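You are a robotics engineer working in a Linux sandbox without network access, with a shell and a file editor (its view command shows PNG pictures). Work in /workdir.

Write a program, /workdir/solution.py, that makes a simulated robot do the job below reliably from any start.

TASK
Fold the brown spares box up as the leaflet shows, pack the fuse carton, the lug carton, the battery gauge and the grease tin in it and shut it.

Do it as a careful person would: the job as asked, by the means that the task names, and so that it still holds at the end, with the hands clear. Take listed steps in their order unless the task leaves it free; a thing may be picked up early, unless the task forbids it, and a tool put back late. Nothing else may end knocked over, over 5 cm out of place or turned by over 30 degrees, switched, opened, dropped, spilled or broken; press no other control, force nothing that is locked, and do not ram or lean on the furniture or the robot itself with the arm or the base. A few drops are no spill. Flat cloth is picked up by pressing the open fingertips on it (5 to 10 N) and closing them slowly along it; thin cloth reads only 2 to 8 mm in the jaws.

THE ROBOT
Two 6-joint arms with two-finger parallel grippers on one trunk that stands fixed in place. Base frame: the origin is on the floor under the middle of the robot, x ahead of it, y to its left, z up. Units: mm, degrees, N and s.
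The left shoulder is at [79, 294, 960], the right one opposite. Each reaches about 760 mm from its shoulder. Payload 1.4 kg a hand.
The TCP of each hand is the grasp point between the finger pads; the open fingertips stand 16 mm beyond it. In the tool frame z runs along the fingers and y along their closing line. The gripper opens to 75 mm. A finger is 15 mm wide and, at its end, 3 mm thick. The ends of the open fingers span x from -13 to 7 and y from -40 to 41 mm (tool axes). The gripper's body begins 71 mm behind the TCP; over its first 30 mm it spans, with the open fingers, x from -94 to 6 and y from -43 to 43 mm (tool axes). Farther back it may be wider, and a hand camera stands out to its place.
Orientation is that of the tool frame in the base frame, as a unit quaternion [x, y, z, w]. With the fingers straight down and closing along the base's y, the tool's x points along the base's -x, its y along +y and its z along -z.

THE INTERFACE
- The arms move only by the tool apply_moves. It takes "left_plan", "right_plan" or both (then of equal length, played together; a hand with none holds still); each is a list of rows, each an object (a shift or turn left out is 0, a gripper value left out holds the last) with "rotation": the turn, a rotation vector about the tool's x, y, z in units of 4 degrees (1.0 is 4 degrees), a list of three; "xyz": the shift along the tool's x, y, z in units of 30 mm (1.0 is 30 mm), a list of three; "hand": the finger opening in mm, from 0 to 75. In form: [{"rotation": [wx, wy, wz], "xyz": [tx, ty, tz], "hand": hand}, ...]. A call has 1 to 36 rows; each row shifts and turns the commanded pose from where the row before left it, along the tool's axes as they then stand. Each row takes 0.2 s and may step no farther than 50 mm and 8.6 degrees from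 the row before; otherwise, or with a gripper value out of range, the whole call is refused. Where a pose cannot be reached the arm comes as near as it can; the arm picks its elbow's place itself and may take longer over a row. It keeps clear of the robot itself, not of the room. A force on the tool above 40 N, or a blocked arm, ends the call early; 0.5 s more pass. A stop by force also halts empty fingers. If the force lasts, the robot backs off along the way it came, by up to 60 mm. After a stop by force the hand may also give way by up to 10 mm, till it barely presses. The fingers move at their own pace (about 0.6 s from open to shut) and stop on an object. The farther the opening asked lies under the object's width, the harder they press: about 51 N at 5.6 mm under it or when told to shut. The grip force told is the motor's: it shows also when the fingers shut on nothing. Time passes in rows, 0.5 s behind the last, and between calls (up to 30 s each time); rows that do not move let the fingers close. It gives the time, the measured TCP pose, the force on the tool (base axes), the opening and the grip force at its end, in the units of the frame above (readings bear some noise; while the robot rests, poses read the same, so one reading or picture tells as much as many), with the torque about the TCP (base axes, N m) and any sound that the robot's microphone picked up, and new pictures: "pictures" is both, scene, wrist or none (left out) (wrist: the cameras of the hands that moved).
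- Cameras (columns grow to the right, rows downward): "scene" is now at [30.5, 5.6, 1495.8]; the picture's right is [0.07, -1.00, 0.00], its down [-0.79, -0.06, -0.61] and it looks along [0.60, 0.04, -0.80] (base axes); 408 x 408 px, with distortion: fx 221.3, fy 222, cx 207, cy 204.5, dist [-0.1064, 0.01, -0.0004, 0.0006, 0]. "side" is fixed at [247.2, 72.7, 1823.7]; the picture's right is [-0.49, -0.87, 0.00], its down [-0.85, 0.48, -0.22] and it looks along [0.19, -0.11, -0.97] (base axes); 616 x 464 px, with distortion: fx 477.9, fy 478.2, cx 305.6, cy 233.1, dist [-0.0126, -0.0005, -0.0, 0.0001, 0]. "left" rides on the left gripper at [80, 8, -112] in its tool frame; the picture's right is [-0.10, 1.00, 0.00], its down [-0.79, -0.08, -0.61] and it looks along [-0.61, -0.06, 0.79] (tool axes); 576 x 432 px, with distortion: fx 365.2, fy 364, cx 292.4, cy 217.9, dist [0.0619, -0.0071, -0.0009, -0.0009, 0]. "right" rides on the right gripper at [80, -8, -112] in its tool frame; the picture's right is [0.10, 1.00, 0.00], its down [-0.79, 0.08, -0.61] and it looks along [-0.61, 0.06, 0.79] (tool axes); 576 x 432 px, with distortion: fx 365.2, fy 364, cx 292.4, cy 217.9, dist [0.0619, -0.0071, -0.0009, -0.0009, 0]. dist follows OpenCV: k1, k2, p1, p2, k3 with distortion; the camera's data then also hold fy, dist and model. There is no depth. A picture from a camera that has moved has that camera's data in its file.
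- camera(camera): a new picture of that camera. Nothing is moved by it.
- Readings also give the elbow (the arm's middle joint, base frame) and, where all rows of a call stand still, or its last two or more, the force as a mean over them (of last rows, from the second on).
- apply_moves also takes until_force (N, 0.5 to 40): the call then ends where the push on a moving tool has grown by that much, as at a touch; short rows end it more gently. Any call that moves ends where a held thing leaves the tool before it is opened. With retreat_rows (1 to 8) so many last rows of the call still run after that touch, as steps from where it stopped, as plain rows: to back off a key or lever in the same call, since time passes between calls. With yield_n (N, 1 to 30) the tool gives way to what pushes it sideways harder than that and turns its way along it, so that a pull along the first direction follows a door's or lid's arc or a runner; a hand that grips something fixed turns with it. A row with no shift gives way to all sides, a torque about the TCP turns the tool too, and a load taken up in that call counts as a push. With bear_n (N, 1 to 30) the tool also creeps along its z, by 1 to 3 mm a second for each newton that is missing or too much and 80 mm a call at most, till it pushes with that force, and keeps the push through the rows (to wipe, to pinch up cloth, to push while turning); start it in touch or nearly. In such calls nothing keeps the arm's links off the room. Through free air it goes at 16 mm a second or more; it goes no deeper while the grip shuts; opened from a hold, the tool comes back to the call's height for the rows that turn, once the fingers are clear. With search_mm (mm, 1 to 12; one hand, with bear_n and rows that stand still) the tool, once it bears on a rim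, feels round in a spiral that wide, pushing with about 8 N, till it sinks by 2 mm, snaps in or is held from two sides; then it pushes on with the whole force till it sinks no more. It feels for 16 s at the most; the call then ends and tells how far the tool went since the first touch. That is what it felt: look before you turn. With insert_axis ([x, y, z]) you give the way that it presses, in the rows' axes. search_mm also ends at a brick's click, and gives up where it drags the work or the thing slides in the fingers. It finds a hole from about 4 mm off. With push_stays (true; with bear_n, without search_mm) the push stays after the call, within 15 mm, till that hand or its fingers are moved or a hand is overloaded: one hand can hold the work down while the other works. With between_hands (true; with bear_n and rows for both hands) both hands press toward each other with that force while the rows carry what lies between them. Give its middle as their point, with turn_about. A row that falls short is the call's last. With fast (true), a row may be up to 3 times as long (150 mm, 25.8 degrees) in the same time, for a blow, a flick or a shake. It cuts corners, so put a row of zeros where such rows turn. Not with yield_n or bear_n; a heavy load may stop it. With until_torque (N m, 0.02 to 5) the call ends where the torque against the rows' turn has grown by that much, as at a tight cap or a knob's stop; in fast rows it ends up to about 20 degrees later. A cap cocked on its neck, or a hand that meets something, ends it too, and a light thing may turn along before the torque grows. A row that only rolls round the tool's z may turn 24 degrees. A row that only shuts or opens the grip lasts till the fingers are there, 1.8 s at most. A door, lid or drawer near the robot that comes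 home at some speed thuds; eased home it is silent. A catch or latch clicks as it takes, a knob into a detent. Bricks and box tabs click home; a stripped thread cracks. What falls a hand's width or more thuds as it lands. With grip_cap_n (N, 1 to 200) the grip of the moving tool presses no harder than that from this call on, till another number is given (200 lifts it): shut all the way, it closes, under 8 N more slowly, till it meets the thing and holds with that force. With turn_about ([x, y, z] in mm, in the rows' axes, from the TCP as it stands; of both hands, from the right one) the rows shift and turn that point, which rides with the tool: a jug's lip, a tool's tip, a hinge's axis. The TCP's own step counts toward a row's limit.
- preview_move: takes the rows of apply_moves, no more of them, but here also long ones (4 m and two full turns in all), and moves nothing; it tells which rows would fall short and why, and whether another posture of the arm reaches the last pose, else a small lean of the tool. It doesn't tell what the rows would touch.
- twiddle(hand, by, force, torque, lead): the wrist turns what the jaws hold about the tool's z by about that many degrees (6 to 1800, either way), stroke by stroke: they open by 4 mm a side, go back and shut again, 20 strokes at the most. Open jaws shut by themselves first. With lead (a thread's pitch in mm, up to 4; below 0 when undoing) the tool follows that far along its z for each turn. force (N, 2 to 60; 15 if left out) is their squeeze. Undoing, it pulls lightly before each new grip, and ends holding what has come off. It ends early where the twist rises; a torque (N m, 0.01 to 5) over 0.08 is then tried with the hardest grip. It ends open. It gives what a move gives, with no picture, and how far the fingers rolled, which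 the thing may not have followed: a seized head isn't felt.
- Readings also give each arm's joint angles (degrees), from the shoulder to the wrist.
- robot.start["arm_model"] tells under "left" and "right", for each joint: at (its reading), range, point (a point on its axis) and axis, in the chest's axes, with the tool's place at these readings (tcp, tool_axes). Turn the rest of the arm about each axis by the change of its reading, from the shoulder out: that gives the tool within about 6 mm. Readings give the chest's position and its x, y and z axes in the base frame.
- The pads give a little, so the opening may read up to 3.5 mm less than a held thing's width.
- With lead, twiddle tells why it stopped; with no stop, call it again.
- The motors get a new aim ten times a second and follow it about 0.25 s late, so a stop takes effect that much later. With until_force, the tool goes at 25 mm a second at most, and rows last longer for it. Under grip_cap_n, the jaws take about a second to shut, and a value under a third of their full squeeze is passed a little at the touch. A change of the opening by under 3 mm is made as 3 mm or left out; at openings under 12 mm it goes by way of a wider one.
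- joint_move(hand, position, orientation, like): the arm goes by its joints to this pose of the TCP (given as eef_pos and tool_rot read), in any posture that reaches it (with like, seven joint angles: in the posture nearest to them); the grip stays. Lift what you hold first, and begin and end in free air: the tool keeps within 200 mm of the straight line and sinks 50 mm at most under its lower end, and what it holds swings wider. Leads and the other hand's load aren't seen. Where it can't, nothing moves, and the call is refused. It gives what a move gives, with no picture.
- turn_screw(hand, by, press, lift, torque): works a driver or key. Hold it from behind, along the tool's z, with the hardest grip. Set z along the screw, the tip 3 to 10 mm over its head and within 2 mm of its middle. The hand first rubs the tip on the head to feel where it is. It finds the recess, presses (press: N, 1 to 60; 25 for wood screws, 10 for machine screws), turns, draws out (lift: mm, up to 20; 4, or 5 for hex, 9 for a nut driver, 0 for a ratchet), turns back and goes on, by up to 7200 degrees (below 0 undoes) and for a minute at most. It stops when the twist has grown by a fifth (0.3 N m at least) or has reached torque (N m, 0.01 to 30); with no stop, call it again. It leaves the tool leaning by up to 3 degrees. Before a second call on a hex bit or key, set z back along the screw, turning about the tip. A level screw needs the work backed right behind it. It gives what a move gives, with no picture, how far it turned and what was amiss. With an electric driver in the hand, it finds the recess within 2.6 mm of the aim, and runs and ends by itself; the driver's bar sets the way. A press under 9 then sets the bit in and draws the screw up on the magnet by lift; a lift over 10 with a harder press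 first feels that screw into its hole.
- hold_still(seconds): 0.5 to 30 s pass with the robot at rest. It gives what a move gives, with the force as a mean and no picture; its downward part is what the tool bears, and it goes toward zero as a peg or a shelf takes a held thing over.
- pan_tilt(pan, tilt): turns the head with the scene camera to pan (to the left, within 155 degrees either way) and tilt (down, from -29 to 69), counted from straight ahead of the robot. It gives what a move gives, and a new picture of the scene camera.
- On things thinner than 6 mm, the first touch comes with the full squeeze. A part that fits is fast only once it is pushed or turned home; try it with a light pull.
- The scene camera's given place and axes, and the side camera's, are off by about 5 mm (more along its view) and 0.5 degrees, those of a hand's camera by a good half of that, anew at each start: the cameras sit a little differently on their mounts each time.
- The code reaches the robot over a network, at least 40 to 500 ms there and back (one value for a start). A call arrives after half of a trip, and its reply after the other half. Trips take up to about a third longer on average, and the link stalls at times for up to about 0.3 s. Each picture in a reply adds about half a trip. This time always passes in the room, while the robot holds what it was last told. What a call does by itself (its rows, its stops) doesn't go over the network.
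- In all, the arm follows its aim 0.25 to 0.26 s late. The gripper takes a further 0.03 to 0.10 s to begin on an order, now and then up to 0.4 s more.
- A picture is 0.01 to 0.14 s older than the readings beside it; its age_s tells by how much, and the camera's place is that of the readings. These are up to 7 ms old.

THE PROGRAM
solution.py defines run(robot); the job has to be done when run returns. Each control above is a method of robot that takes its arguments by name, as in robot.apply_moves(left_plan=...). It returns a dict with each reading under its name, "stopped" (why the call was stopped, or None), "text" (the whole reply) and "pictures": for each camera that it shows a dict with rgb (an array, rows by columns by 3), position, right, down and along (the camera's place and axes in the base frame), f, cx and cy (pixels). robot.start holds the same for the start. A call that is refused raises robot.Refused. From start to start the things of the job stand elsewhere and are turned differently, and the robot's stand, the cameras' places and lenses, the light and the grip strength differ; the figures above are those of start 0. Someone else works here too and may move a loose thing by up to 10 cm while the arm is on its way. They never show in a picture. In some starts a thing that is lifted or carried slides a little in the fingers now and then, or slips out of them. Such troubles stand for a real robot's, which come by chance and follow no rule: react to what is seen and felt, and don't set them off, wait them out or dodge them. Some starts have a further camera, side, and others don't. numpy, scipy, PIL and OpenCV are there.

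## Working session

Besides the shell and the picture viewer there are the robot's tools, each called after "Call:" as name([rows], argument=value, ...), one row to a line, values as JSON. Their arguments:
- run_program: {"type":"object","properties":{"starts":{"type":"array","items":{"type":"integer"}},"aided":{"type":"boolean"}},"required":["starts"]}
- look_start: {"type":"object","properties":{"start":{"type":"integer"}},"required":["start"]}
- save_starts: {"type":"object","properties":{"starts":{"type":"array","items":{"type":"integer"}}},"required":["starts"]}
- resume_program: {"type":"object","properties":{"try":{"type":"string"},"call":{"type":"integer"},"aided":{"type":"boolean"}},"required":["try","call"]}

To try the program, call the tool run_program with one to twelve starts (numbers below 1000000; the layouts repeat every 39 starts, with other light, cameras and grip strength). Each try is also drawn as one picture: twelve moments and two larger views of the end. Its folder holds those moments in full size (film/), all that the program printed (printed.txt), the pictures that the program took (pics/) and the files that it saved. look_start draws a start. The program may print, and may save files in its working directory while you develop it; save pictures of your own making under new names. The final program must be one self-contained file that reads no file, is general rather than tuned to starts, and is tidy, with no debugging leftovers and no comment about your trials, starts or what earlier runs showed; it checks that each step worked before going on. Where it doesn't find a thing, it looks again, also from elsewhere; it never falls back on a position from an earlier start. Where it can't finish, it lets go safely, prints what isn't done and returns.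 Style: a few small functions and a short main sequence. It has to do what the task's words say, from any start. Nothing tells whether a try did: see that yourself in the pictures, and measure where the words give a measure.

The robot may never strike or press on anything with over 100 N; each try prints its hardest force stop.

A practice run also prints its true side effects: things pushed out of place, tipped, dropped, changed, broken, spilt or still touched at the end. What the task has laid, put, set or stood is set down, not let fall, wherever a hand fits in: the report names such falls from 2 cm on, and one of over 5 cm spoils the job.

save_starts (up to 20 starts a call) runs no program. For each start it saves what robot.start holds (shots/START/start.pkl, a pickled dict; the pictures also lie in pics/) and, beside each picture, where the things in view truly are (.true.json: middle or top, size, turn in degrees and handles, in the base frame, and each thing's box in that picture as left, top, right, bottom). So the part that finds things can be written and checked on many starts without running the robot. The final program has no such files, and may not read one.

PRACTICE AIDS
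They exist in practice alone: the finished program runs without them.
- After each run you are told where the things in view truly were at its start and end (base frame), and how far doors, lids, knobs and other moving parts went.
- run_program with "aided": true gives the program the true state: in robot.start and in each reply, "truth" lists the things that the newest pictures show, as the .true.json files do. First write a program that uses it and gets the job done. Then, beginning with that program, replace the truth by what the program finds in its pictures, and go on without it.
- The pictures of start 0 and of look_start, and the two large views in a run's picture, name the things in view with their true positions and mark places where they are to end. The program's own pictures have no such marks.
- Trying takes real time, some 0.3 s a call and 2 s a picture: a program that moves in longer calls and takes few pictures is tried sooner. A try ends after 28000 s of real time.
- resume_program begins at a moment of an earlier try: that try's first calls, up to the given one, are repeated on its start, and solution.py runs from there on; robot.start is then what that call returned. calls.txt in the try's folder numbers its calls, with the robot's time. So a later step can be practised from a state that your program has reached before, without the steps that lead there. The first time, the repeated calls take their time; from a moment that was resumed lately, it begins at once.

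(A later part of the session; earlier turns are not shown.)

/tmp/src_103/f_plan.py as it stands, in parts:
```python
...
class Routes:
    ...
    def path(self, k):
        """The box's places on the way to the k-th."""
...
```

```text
truly, at the start (base frame, mm): brown spares box middle [469.0, 219.0, 742.0], turned -154.0 degrees; fuse carton middle [394.0, 507.0, 749.0], turned -105.0 degrees; brown spares box inside top [470.0, 218.0, 743.0], turned -154.0 degrees; lug carton middle [550.0, 574.0, 750.0], turned 144.0 degrees; battery gauge middle [494.0, -172.0, 750.0], turned -145.0 degrees; grease tin middle [606.0, -201.0, 749.0], turned 44.0 degrees; brown spares box right front ear middle [316.0, 260.0, 741.0], turned to 0.0 degrees (shut 90.0, open 0.0); brown spares box right side middle [360.0, 167.0, 742.0], turned to 0.0 degrees (shut 90.0, open 0.0); brown spares box front wall middle [426.0, 310.0, 741.0], turned to 0.0 degrees (shut 90.0, open 0.0); brown spares box wall top middle [414.0, 335.0, 741.0], turned to -0.0 degrees (shut 90.0, open 0.0); brown spares box inner wall middle [402.0, 359.0, 741.0], turned to 0.0 degrees (shut 90.0, open 0.0); brown spares box right back ear middle [404.0, 77.0, 742.0], turned to 0.0 degrees (shut 90.0, open 0.0); brown spares box back wall middle [513.0, 128.0, 742.0], turned to -0.0 degrees (shut 90.0, open 0.0); brown spares box left front ear middle [534.0, 364.0, 741.0], turned to 0.0 degrees (shut 90.0, open 0.0); brown spares box left side middle [578.0, 271.0, 742.0], turned to 0.0 degrees (shut 90.0, open 0.0); brown spares box right lid wing middle [456.0, -8.0, 742.0], turned to 0.0 degrees (shut 90.0, open 0.0)
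truly, at the end (base frame, mm): brown spares box middle [461.0, 37.0, 741.0], turned 158.0 degrees; fuse carton middle [490.0, -6.0, 752.0], turned -111.0 degrees; brown spares box inside top [461.0, 36.0, 743.0], turned 158.0 degrees; lug carton middle [413.0, 16.0, 753.0], turned 70.0 degrees; battery gauge middle [506.0, 56.0, 753.0], turned 161.0 degrees; grease tin middle [435.0, 69.0, 752.0], turned 82.0 degrees; brown spares box right front ear middle [426.0, 131.0, 766.0], turned to 89.6 degrees (shut 90.0, open 0.0); brown spares box wall top middle [489.0, 106.0, 790.0], turned to 83.5 degrees (shut 90.0, open 0.0); brown spares box right side middle [372.0, 73.0, 766.0], turned to 89.7 degrees (shut 90.0, open 0.0); brown spares box right lid wing middle [374.0, 67.0, 768.0], turned to 89.7 degrees (shut 90.0, open 0.0); brown spares box front wall middle [490.0, 109.0, 766.0], turned to 89.5 degrees (shut 90.0, open 0.0); brown spares box inner wall middle [487.0, 103.0, 767.0], turned to 96.9 degrees (shut 90.0, open 0.0); brown spares box lid flap middle [486.0, 98.0, 763.0], turned to 83.2 degrees (shut 90.0, open 0.0)
truly, parts that move: brown spares box right front ear turns from 90 (shut) to 0 (open) degrees: 0 at the start, -55.6 to 154.1 on the way, 89.6 at the end; brown spares box right side turns from 90 (shut) to 0 (open) degrees: 0 at the start, 0 to 153.9 on the way, 89.7 at the end; brown spares box front wall turns from 90 (shut) to 0 (open) degrees: 0 at the start, -0.2 to 90.6 on the way, 89.5 at the end; brown spares box wall top turns from 90 (shut) to 0 (open) degrees: -0 at the start, -0 to 98.1 on the way, 83.5 at the end; brown spares box inner wall turns from 90 (shut) to 0 (open) degrees: 0 at the start, -0.7 to 119.5 on the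 way, 96.9 at the end; brown spares box right back ear turns from 90 (shut) to 0 (open) degrees: 0 at the start, -55.6 to 153.2 on the way, 90.5 at the end; brown spares box back wall turns from 90 (shut) to 0 (open) degrees: -0 at the start, -1.8 to 90.6 on the way, 87.6 at the end; brown spares box left front ear turns from 90 (shut) to 0 (open) degrees: 0 at the start, -54.6 to 154.3 on the way, 89.6 at the end
The box is folded, packed and shut.
```

```bash
cd /workdir; ls runs/103_start123 | head; ls runs/103_start123/film; ls runs/103_start123/pics | tail -8; sed -n 1,5p runs/103_start123/calls.txt; cat dev/mm.py
```

```text
calls.txt
film
film.png
pics
printed.txt
solution.py
00_0s.png
01_106s.png
02_232s.png
03_519s.png
04_698s.png
05_939s.png
06_1198s.png
07_1310s.png
08_1524s.png
09_1753s.png
10_1974s.png
11_2155s.png
827_right.json
827_right.png
841_scene.json
841_scene.png
842_left.json
842_left.png
843_right.json
843_right.png
1 4.3 s apply_moves
2 4.6 s camera
3 5.1 s camera
4 5.9 s camera
5 7.5 s camera
import sys,glob,cv2,numpy as np,os
# mm.py run first last cams cols [scale]  : pictures whose call number lies in the range
a=sys.argv[1:]; run=glob.glob(f'/workdir/runs/{a[0]}')[0]; fs=sorted(glob.glob(f'{run}/pics/*.png'),key=lambda f:int(os.path.basename(f).split('_')[0]))
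fs=[f for f in fs if int(a[1])<=int(os.path.basename(f).split('_')[0])<=int(a[2]) and any(c in os.path.basename(f) for c in a[3].split(','))]
cols=int(a[4]); sc=float(a[5]) if len(a)>5 else 1; ims=[]
for f in fs:
    im=cv2.imread(f)
    if len(a)>9 and ('scene' in f or 'side' in f): im=cv2.resize(im[int(a[6]):int(a[7]),int(a[8]):int(a[9])],None,fx=2.2,fy=2.2,interpolation=cv2.INTER_CUBIC)
    im=cv2.resize(im,None,fx=sc,fy=sc,interpolation=cv2.INTER_CUBIC if sc>1 else cv2.INTER_AREA); cv2.putText(im,os.path.basename(f)[:-4],(2,12),0,.45,(0,255,255),1); ims.append(im)
h=max(i.shape[0] for i in ims);w=max(i.shape[1] for i in ims)
ims=[cv2.copyMakeBorder(i,0,h-i.shape[0],0,w-i.shape[1],0) for i in ims]
while len(ims)%cols: ims.append(ims[0]*0)
cv2.imwrite('/tmp/m.png',np.vstack([np.hstack(ims[i:i+cols]) for i in range(0,len(ims),cols)])); print([os.path.basename(f) for f in fs])
```

View /workdir/runs/103_start127/film.png

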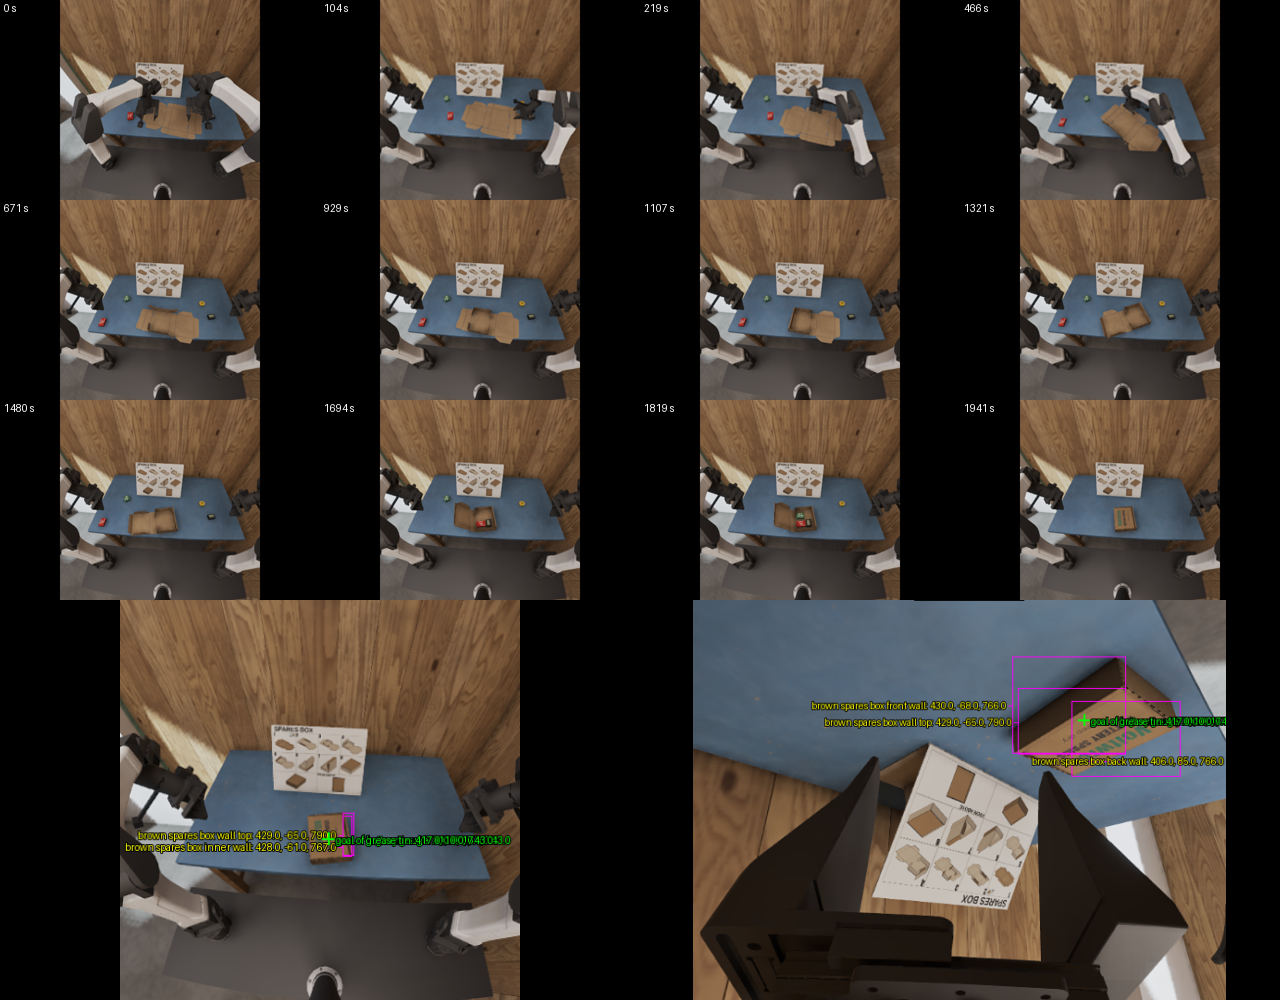

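```bash
cd /workdir && cat > dev/ends.py <<'EOF'
import sys,glob,cv2,numpy as np,os
ims=[]
for run in sorted(glob.glob(f'/workdir/runs/{sys.argv[1]}_start*')):
    fs=sorted(glob.glob(run+'/pics/*_scene.png'),key=lambda f:int(os.path.basename(f).split('_')[0]))
    pair=[]
    for f in fs[-2:]:
        im=cv2.imread(f); h,w=im.shape[:2]; im=im[int(.36*h):int(.78*h),int(.2*w):int(.82*w)]
        im=cv2.resize(im,(372,252),interpolation=cv2.INTER_CUBIC); im=(255*(im/255.)**.75).astype('uint8'); cv2.putText(im,run[-3:]+' '+os.path.basename(f)[:4],(2,12),0,.45,(0,255,255),1); pair.append(im)
    ims.append(np.hstack(pair))
while len(ims)%2: ims.append(ims[0]*0)
cv2.imwrite('/tmp/m.png',np.vstack([np.hstack(ims[i:i+2]) for i in range(0,len(ims),2)]))
EOF
python3 dev/ends.py 103
```

```text
(no output)
```

View /tmp/m.png

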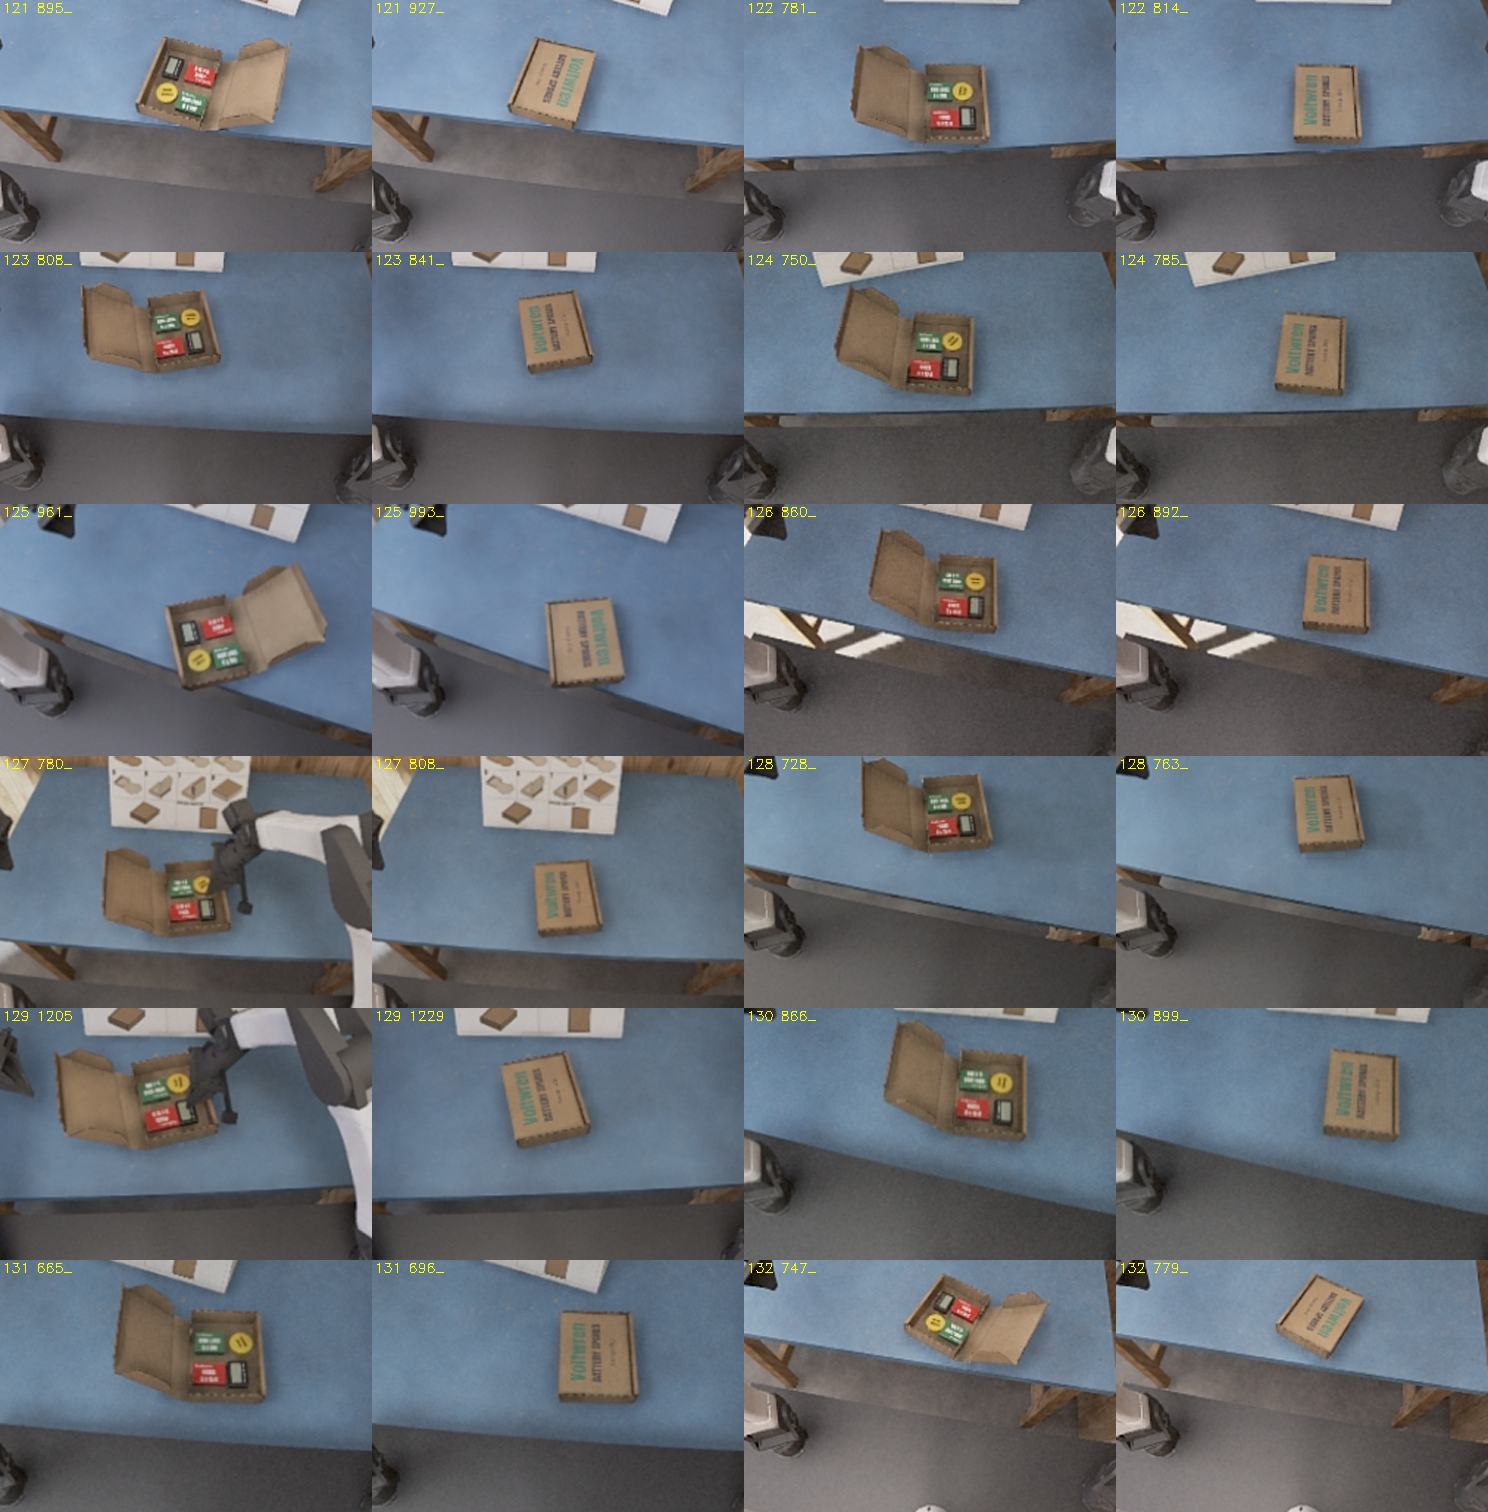

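```bash
cd /workdir && cat > dev/seq.py <<'EOF'
import sys,glob,os
run='/workdir/runs/'+sys.argv[1]
L=[l.split() for l in open(run+'/calls.txt')]
pics=sorted((int(os.path.basename(f).split('_')[0]),os.path.basename(f).split('_')[1][0]) for f in glob.glob(run+'/pics/*.png'))
cams=[l for l in L if l[3] in('camera',)]
pics=pics[-len(cams):]; name={c[0]:p for c,p in zip(cams,pics)}
out=[];t0=0
for l in L:
    t=float(l[1])
    if int(l[0])>len(L)-int(sys.argv[2]):
        out.append('%s%d'%(name[l[0]][1].upper(),name[l[0]][0]) if l[0] in name else '%s%.0f'%({'apply_moves':'','joint_move':'j'}.get(l[3],'?'),t-t0))
    t0=t
print(' '.join(out))
EOF
for s in 122 123 125 127 128 130; do echo == $s; python3 dev/seq.py 103_start$s 190; done
```

```text
== 122
S627 L628 R629 34 R631 2 2 2 1 1 1 1 1 2 4 S642 L643 R644 6 R646 2 2 4 L650 8 3 4 2 3 3 4 S658 L659 R660 6 L662 2 2 6 1 2 1 3 S670 L671 R672 4 L674 2 2 4 3 8 2 L681 2 2 2 2 2 1 1 2 1 L691 6 S693 L694 R695 4 L697 2 2 4 3 8 3 L704 2 2 2 2 1 1 2 2 1 L714 8 S716 L717 R718 4 R720 2 2 3 3 6 R726 2 2 2 2 1 2 2 1 1 1 1 2 1 R740 5 S742 L743 R744 4 R746 2 2 4 3 7 R752 2 2 2 1 1 1 1 2 1 R762 4 S764 L765 R766 18 R768 2 2 2 1 2 1 1 1 1 1 2 4 S781 L782 R783 4 R785 2 2 3 L789 8 1 3 2 2 2 R796 2 R798 2 R800 3 2 2 1 1 1 2 1 2 2 3 3 6 S814 L815 R816
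== 123
2 2 8 2 ?21 6 1 2 3 S663 L664 R665 31 L667 2 3 2 2 1 1 1 1 1 2 5 S679 L680 R681 7 R683 2 2 4 L687 2 3 2 8 2 5 2 2 3 3 5 S699 L700 R701 9 R703 2 2 3 L707 8 3 4 2 4 3 6 S715 L716 R717 10 L719 2 2 4 3 8 8 2 L727 2 2 2 2 2 2 2 3 2 L737 6 S739 L740 R741 4 L743 2 2 4 3 8 5 L750 2 2 2 2 2 2 2 3 2 L760 5 S762 L763 R764 7 R766 2 2 4 3 8 6 R773 2 2 2 1 2 2 2 2 1 R783 5 S785 L786 R787 4 R789 3 2 4 3 8 2 R796 2 2 2 1 2 2 2 3 2 R806 6 S808 L809 R810 6 R812 2 2 4 L816 8 1 4 2 2 2 R823 2 R825 2 R827 3 2 2 2 1 2 2 2 2 2 4 3 5 S841 L842 R843
== 125
4 R807 8 3 4 2 5 3 4 S815 L816 R817 8 L819 3 2 1 5 S824 L825 R826 8 L828 2 2 6 1 2 1 7 S836 L837 R838 9 L840 2 2 4 3 8 4 L847 2 2 2 2 1 2 1 2 1 L857 5 S859 L860 R861 5 R863 3 2 4 3 8 5 R870 S871 2 2 2 1 2 1 2 2 2 R881 8 S883 L884 R885 5 L887 2 2 4 3 3 3 1 2 2 2 4 S899 L900 R901 4 L903 2 2 4 3 7 L909 2 2 2 2 1 2 1 2 2 L919 4 S921 L922 R923 19 L925 2 2 2 2 2 1 2 1 1 2 4 S937 L938 R939 4 R941 2 2 4 3 8 3 R948 S949 2 2 2 1 2 1 2 2 2 R959 8 S961 L962 R963 5 L965 2 2 4 R969 8 1 4 2 2 3 L976 2 L978 2 L980 3 2 1 2 2 2 1 2 2 6 3 5 S993 L994 R995
== 127
2 2 4 L624 2 2 2 8 2 7 5 2 2 4 3 5 j1 S638 L639 R640 9 R642 2 2 3 L646 8 3 4 2 4 3 6 S654 L655 R656 6 L658 2 2 4 3 8 4 L665 2 2 2 2 2 2 2 3 2 L675 6 S677 L678 R679 5 R681 2 2 4 3 8 R687 2 2 2 2 2 2 2 2 1 R697 5 S699 L700 R701 5 L703 2 2 4 3 5 3 2 2 2 2 5 S715 L716 R717 6 L719 2 2 4 3 1 1 1 2 2 5 S730 L731 R732 7 L734 2 2 4 3 8 5 L741 2 2 2 2 2 2 2 2 2 L751 6 S753 L754 R755 4 R757 3 2 4 3 8 R763 2 2 2 1 2 2 2 3 2 R773 6 S775 L776 R777 6 R779 S780 2 2 4 L784 8 1 4 2 2 3 R791 3 R793 2 R795 3 2 2 2 2 2 2 2 2 4 3 5 S808 L809 R810
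== 128
2 ?21 6 1 2 5 S582 L583 R584 34 L586 2 2 2 1 1 1 1 1 1 1 1 1 2 5 S601 L602 R603 9 R605 2 2 4 L609 2 2 2 8 2 5 2 2 3 3 6 S621 L622 R623 9 R625 2 2 3 L629 8 3 4 2 3 3 6 S637 L638 R639 6 L641 2 2 4 3 8 5 L648 2 2 2 2 1 1 1 2 1 L658 5 S660 L661 R662 6 L664 2 2 4 3 8 4 L671 2 2 2 2 2 1 1 2 1 L681 4 S683 L684 R685 6 R687 2 2 4 3 8 2 R694 2 2 2 1 1 1 1 2 1 R704 5 S706 L707 R708 8 L710 2 2 4 3 7 L716 2 2 2 1 1 1 1 2 1 L726 5 S728 L729 R730 6 R732 2 2 3 L736 8 1 3 2 2 2 R743 2 R745 2 R747 3 2 2 1 1 1 1 1 2 2 2 2 4 3 5 S763 L764 R765
== 130
2 1 1 1 1 1 1 1 1 2 5 S723 L724 R725 7 R727 2 2 4 L731 2 3 2 8 2 5 2 2 4 3 4 S743 L744 R745 7 R747 2 2 3 L751 8 3 4 2 3 3 4 S759 L760 R761 9 L763 2 2 4 2 8 7 L770 1 2 2 2 1 1 1 2 1 L780 7 S782 L783 R784 7 R786 2 2 4 2 8 5 R793 2 2 2 1 1 1 1 2 1 R803 4 S805 L806 R807 20 L809 2 2 2 1 1 1 1 1 2 6 S820 L821 R822 8 L824 2 2 4 2 8 3 L831 2 2 2 2 1 1 1 2 1 L841 6 S843 L844 R845 4 R847 2 2 4 2 8 1 R854 2 2 2 1 1 1 1 2 1 R864 5 S866 L867 R868 4 R870 2 2 3 L874 8 1 3 2 2 2 R881 2 R883 2 R885 3 1 1 1 1 1 2 1 2 2 4 3 5 S899 L900 R901
```

```bash
cd /workdir && for s in 122 123 128 130; do echo == $s; python3 dev/seq.py 103_start$s 900 | grep -oE '[LR][0-9]+ [23] [23] [345]( [0-9j]+)* [SLR][0-9]+' | head -40 | tr '\n' '|'; echo; done
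```

```text
== 122
R247 2 2 5 L251|R291 2 2 4 L295|L339 2 2 5 R343|R391 2 2 4 L395|R593 2 2 5 L597|R646 2 2 4 L650|L674 2 2 4 3 8 2 L681|L697 2 2 4 3 8 3 L704|R720 2 2 3 3 6 R726|R746 2 2 4 3 7 R752|R785 2 2 3 L789|
== 123
R201 2 2 5 L205|R226 2 2 4 3 4 3 2 2 2 3 4 S239|L262 2 2 4 R266|R286 2 2 4 3 4 3 2 2 2 3 4 S299|R355 2 2 4 L359|R378 2 2 5 L382|R429 2 3 4 L433|L588 2 2 4 3 6 3 2 2 2 3 7 S600|L604 2 2 4 3 4 3 2 2 2 1 2 2 3 S618|R683 2 2 4 L687|R703 2 2 3 L707|L719 2 2 4 3 8 8 2 L727|L743 2 2 4 3 8 5 L750|R766 2 2 4 3 8 6 R773|R789 3 2 4 3 8 2 R796|R812 2 2 4 L816|
== 128
L181 2 2 4 3 5 3 2 1 1 2 4 S194|L198 2 2 4 3 1 1 1 2 1 5 S210|L214 2 2 5 3 6 3 1 1 1 2 8 S228|L280 2 2 5 R284|R304 2 2 4 L308|L424 2 2 4 R428|R605 2 2 4 L609|R625 2 2 3 L629|L641 2 2 4 3 8 5 L648|L664 2 2 4 3 8 4 L671|R687 2 2 4 3 8 2 R694|L710 2 2 4 3 7 L716|R732 2 2 3 L736|
== 130
R179 2 2 4 2 8 3 3 1 1 1 2 6 S193|L234 2 2 5 R238|R282 2 2 4 2 7 1 4 3 1 1 2 1 6 S297|R301 2 2 4 2 5 3 1 1 1 2 4 S314|R336 2 2 4 L340|L359 2 2 4 R363|R438 2 2 3 L442|R727 2 2 4 L731|R747 2 2 3 L751|L763 2 2 4 2 8 7 L770|R786 2 2 4 2 8 5 R793|L824 2 2 4 2 8 3 L831|R847 2 2 4 2 8 1 R854|R870 2 2 3 L874|
```

```bash
cd /workdir && python3 dev/seq.py 103_start122 900 | cut -c300-2600; python3 dev/mm.py 103_start122 658 674 left,scene 5 .6
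```

```text
1 L132 R133 6 R135 2 3 1 2 2 2 2 2 5 S146 L147 R148 5 R150 2 2 2 8 2 ?3 6 1 2 4 S163 L164 R165 33 R168 2 2 2 1 1 1 1 1 1 1 2 4 S182 L183 R184 6 R186 2 2 1 2 2 2 3 2 5 S197 L198 R199 6 R201 2 2 1 2 2 2 3 2 6 S212 L213 R214 6 R216 2 2 1 2 2 2 2 2 5 S227 L228 R229 6 R231 2 2 2 8 2 ?3 6 1 2 5 S243 L244 R245 8 R247 2 2 5 L251 2 1 2 8 8 5 ?11 7 1 2 4 3 3 S267 L268 R269 35 L272 2 2 2 1 1 1 1 1 1 1 1 1 2 5 S287 L288 R289 5 R291 2 2 4 L295 2 1 2 8 8 2 ?11 7 1 2 4 3 4 S310 L311 R312 9 R314 2 2 6 L318 2 1 2 8 8 5 ?11 7 1 2 5 3 8 S334 L335 R336 9 1 L339 2 2 5 R343 2 1 2 8 8 5 ?11 7 1 2 5 3 8 1 S359 L360 R361 4 L363 2 2 1 2 4 2 3 2 3 S373 L374 R375 4 L377 2 2 1 2 2 2 3 2 4 S387 L388 R389 6 R391 2 2 4 L395 2 7 4 1 2 2 1 2 2 3 3 4 2 2 1 3 4 3 5 j1 S417 L418 R419 7 R421 2 2 1 2 2 2 3 2 6 S431 L432 R433 9 1 R436 2 2 1 2 2 2 3 2 8 1 S447 L448 R449 7 R451 2 2 1 2 2 2 2 2 6 S461 L462 R463 5 R465 2 3 1 2 2 2 3 2 4 S475 L476 R477 5 R479 2 3 1 2 2 2 3 2 4 S489 L490 R491 5 R493 2 2 1 2 2 2 3 2 4 S503 L504 R505 4 R507 2 2 1 2 2 2 3 2 3 S517 L518 R519 4 R521 2 2 1 2 2 2 3 2 3 S531 L532 R533 5 R535 2 2 2 8 2 ?21 6 1 2 4 S546 L547 R548 32 L550 2 2 2 1 1 1 1 1 1 1 1 1 1 1 2 1 1 1 1 1 2 5 S574 L575 R576 8 R578 2 2 2 8 2 ?20 6 1 2 5 S589 L590 R591 5 R593 2 2 5 L597 2 2 2 8 2 5 2 2 5 3 4 S609 L610 R611 34 R613 2 2 2 1 2 1 1 1 1 1 1 2 4 S627 L628 R629 34 R631 2 2 2 1 1 1 1 1 2 4 S642 L643 R644 6 R646 2 2 4 L650 8 3 4 2 3 3 4 S658 L659 R660 6 L662 2 2 6 1 2 1 3 S670 L671 R672 4 L674 2 2 4 3 8 2 L681 2 2 2 2 2 1 1 2 1 L691 6 S693 L694 R695 4 L697 2 2 4 3 8 3 L704 2 2 2 2 1 1 2 2 1 L714 8 S716 L717 R718 4 R720 2 2 3 3 6 R726 2 2 2 2 1 2 2 1 1 1 1 2 1 R740 5 S742 L743 R744 4 R746 2 2 4 3 7 R752 2 2 2 1 1 1 1 2 1 R762 4 S764 L765 R766 18 R768 2 2 2 1 2 1 1 1 1 1 2 4 S781 L782 R783 4 R785 2 2 3 L789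 8 1 3 2 2 2 R796 2 R798 2 R800 3 2 2 1 1 1 2 1 2 2 3 3 6 S814 L815 R816
['658_scene.png', '659_left.png', '662_left.png', '670_scene.png', '671_left.png', '674_left.png']
```

View /tmp/m.png

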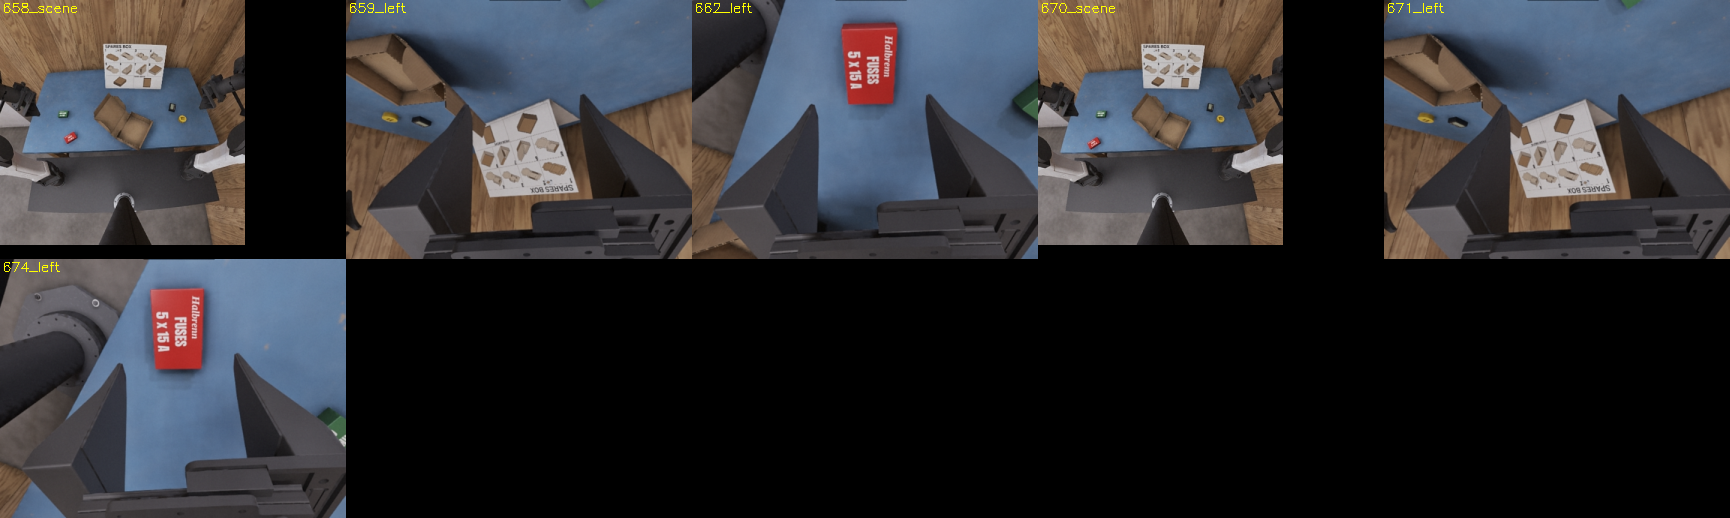

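```bash
cd /workdir; cmp solution.py runs/103_start132/solution.py && echo same-as-run; grep -nE "open\(|pickle|truth|DEV|import |print\(" solution.py; echo; grep -nE "#" solution.py | cut -c1-170; echo; grep -niE "trial|run [0-9]|start [0-9]|earlier|debug|todo" solution.py; sed -n 1,30p solution.py
```

```text
same-as-run
1:import itertools
2:import re
3:from contextlib import suppress
4:from copy import copy
5:from functools import partial
7:import cv2
8:import numpy as np
9:from scipy.optimize import least_squares
10:from scipy.sparse.csgraph import dijkstra
11:from scipy.spatial.transform import Rotation
2299:            print('Trying again:', trouble)
2343:        print('Stopped:', trouble)
2347:        print('The arms could not be parked:', trouble)
2349:    print('Not done: ' + ', '.join(left) if left else 'The box is folded, packed and shut.')

13:# ---------------------------------------------------------------- geometry
87:# ---------------------------------------------------------------- arm model
88:# Joints: yaw, shoulder, elbow, wrist pitch, wrist yaw, roll (degrees, alike for both arms).
89:# These functions also take whole arrays of poses.
189:# ---------------------------------------------------------------- arm control
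369:# ---------------------------------------------------------------- the box
370:# Box frame: origin on the table under the middle of the base, lid toward +y, front wall toward -y.
514:# ---------------------------------------------------------------- pictures
717:# ---------------------------------------------------------------- finding things in the head camera's picture
828:# ---------------------------------------------------------------- planning: which arm, which way, and where the box has to lie
1024:# ---------------------------------------------------------------- moving the arms and the box
1081:# ---------------------------------------------------------------- calibration on the flat blank
1158:# ---------------------------------------------------------------- the folds
1491:    # the angles of front wall, top and inner wall; the fingertip's depth past the edge, the lean and the opening
1618:    # the lid's angle from the table, and the hand's lean
1692:    # the lid's angle, and the force on it (inward, up) that bends its crease from RADIUS off
1803:# ---------------------------------------------------------------- the items
1804:# name: length, width and height; its place in the box (x, y, yaw)
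2106:# ---------------------------------------------------------------- the job

810:    """The box in these views (the head's first), or None; before holds the earlier angles of the creases in doubt."""
import itertools
import re
from contextlib import suppress
from copy import copy
from functools import partial

import cv2
import numpy as np
from scipy.optimize import least_squares
from scipy.sparse.csgraph import dijkstra
from scipy.spatial.transform import Rotation

# ---------------------------------------------------------------- geometry

TABLE = 740.0
EX, EY, EZ = np.eye(3)
ZERO = np.zeros(3)
DOWN = np.diag([-1.0, 1.0, -1.0])


class Trouble(Exception):
    """A step that could not be done."""


class Blocked(Trouble):
    """A move that an arm could not make."""


def vec(*v):
    return np.array(v, float)
```

```bash
cd /workdir && for s in 123 125 127 128 130; do echo == $s; python3 dev/seq.py 103_start$s 1200 | grep -oE '[LR][0-9]+ [23] [23] [3-6] [123]( [0-9j]+)* S[0-9]+' | tr '\n' '|'; echo; done; python3 - <<'EOF'
import cv2,glob,numpy as np
rows=[]
for s,a,b in ((127,715,730),(128,194,210),(125,883,899),(130,278,297),(123,600,618)):
    fs=sorted(glob.glob(f'/workdir/runs/103_start{s}/pics/*_scene.png'),key=lambda f:int(f.split('/')[-1].split('_')[0]))
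    pick=[min(fs,key=lambda f:abs(int(f.split('/')[-1].split('_')[0])-k)) for k in (a,b)]
    ims=[]
    for f in pick:
        im=cv2.imread(f)[120:310,20:390]; cv2.putText(im,f'{s} '+f.split('/')[-1][:4],(2,12),0,.45,(0,255,255),1); ims.append(im)
    rows.append(np.hstack(ims))
cv2.imwrite('/tmp/m.png',cv2.resize(np.vstack(rows),None,fx=1.3,fy=1.3))
EOF
```

```text
== 123
R226 2 2 4 3 4 3 2 2 2 3 4 S239|R286 2 2 4 3 4 3 2 2 2 3 4 S299|L588 2 2 4 3 6 3 2 2 2 3 7 S600|L604 2 2 4 3 4 3 2 2 2 1 2 2 3 S618|
== 125
L106 2 2 4 3 5 S113|L828 2 2 6 1 2 1 7 S836|L887 2 2 4 3 3 3 1 2 2 2 4 S899|
== 127
R82 2 2 3 3 5 S89|L143 2 2 4 3 5 3 2 2 2 3 3 S156|L703 2 2 4 3 5 3 2 2 2 2 5 S715|L719 2 2 4 3 1 1 1 2 2 5 S730|
== 128
L181 2 2 4 3 5 3 2 1 1 2 4 S194|L198 2 2 4 3 1 1 1 2 1 5 S210|L214 2 2 5 3 6 3 1 1 1 2 8 S228|
== 130
R179 2 2 4 2 8 3 3 1 1 1 2 6 S193|R282 2 2 4 2 7 1 4 3 1 1 2 1 6 S297|R301 2 2 4 2 5 3 1 1 1 2 4 S314|
```

View /tmp/m.png

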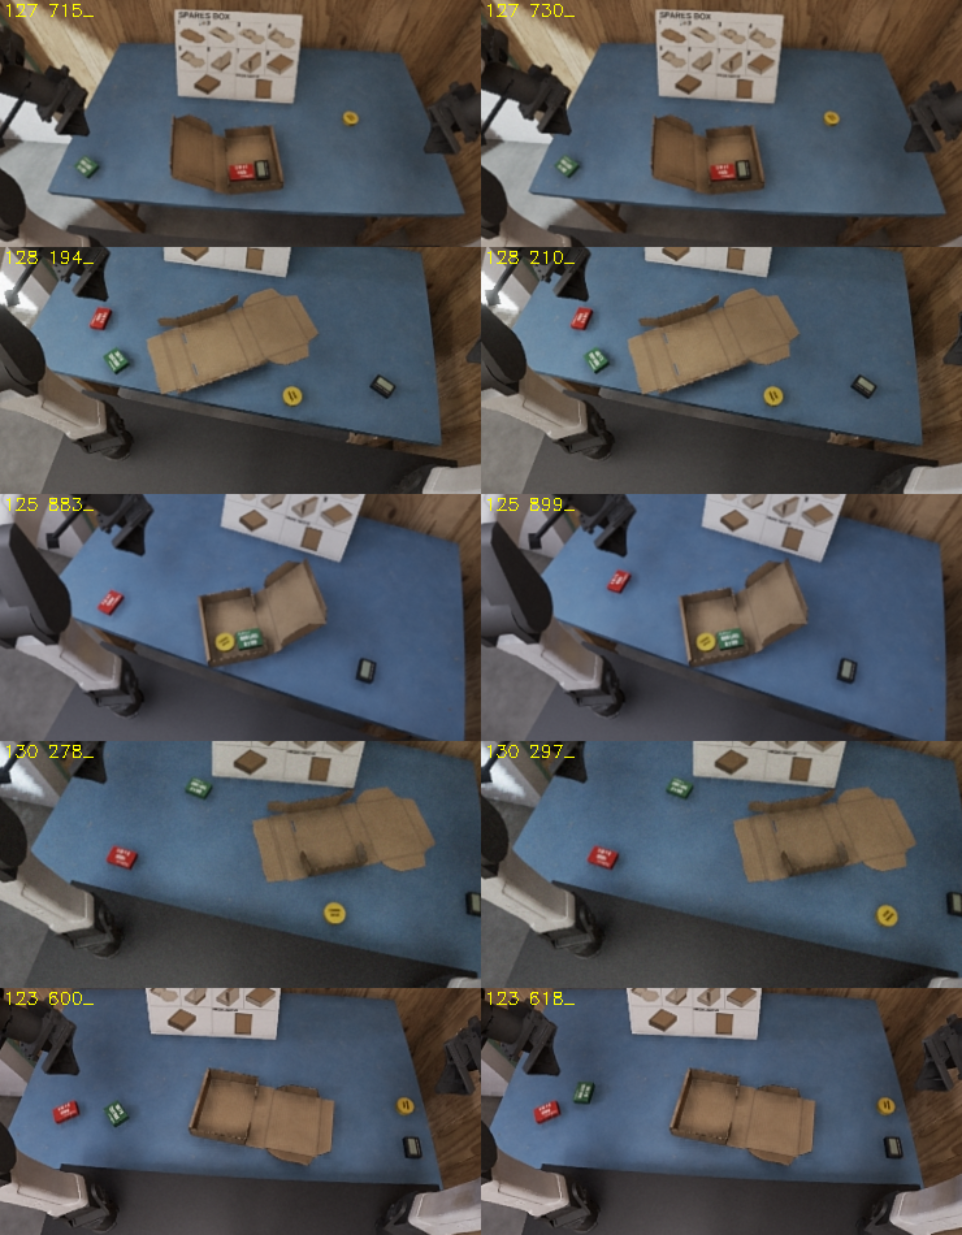

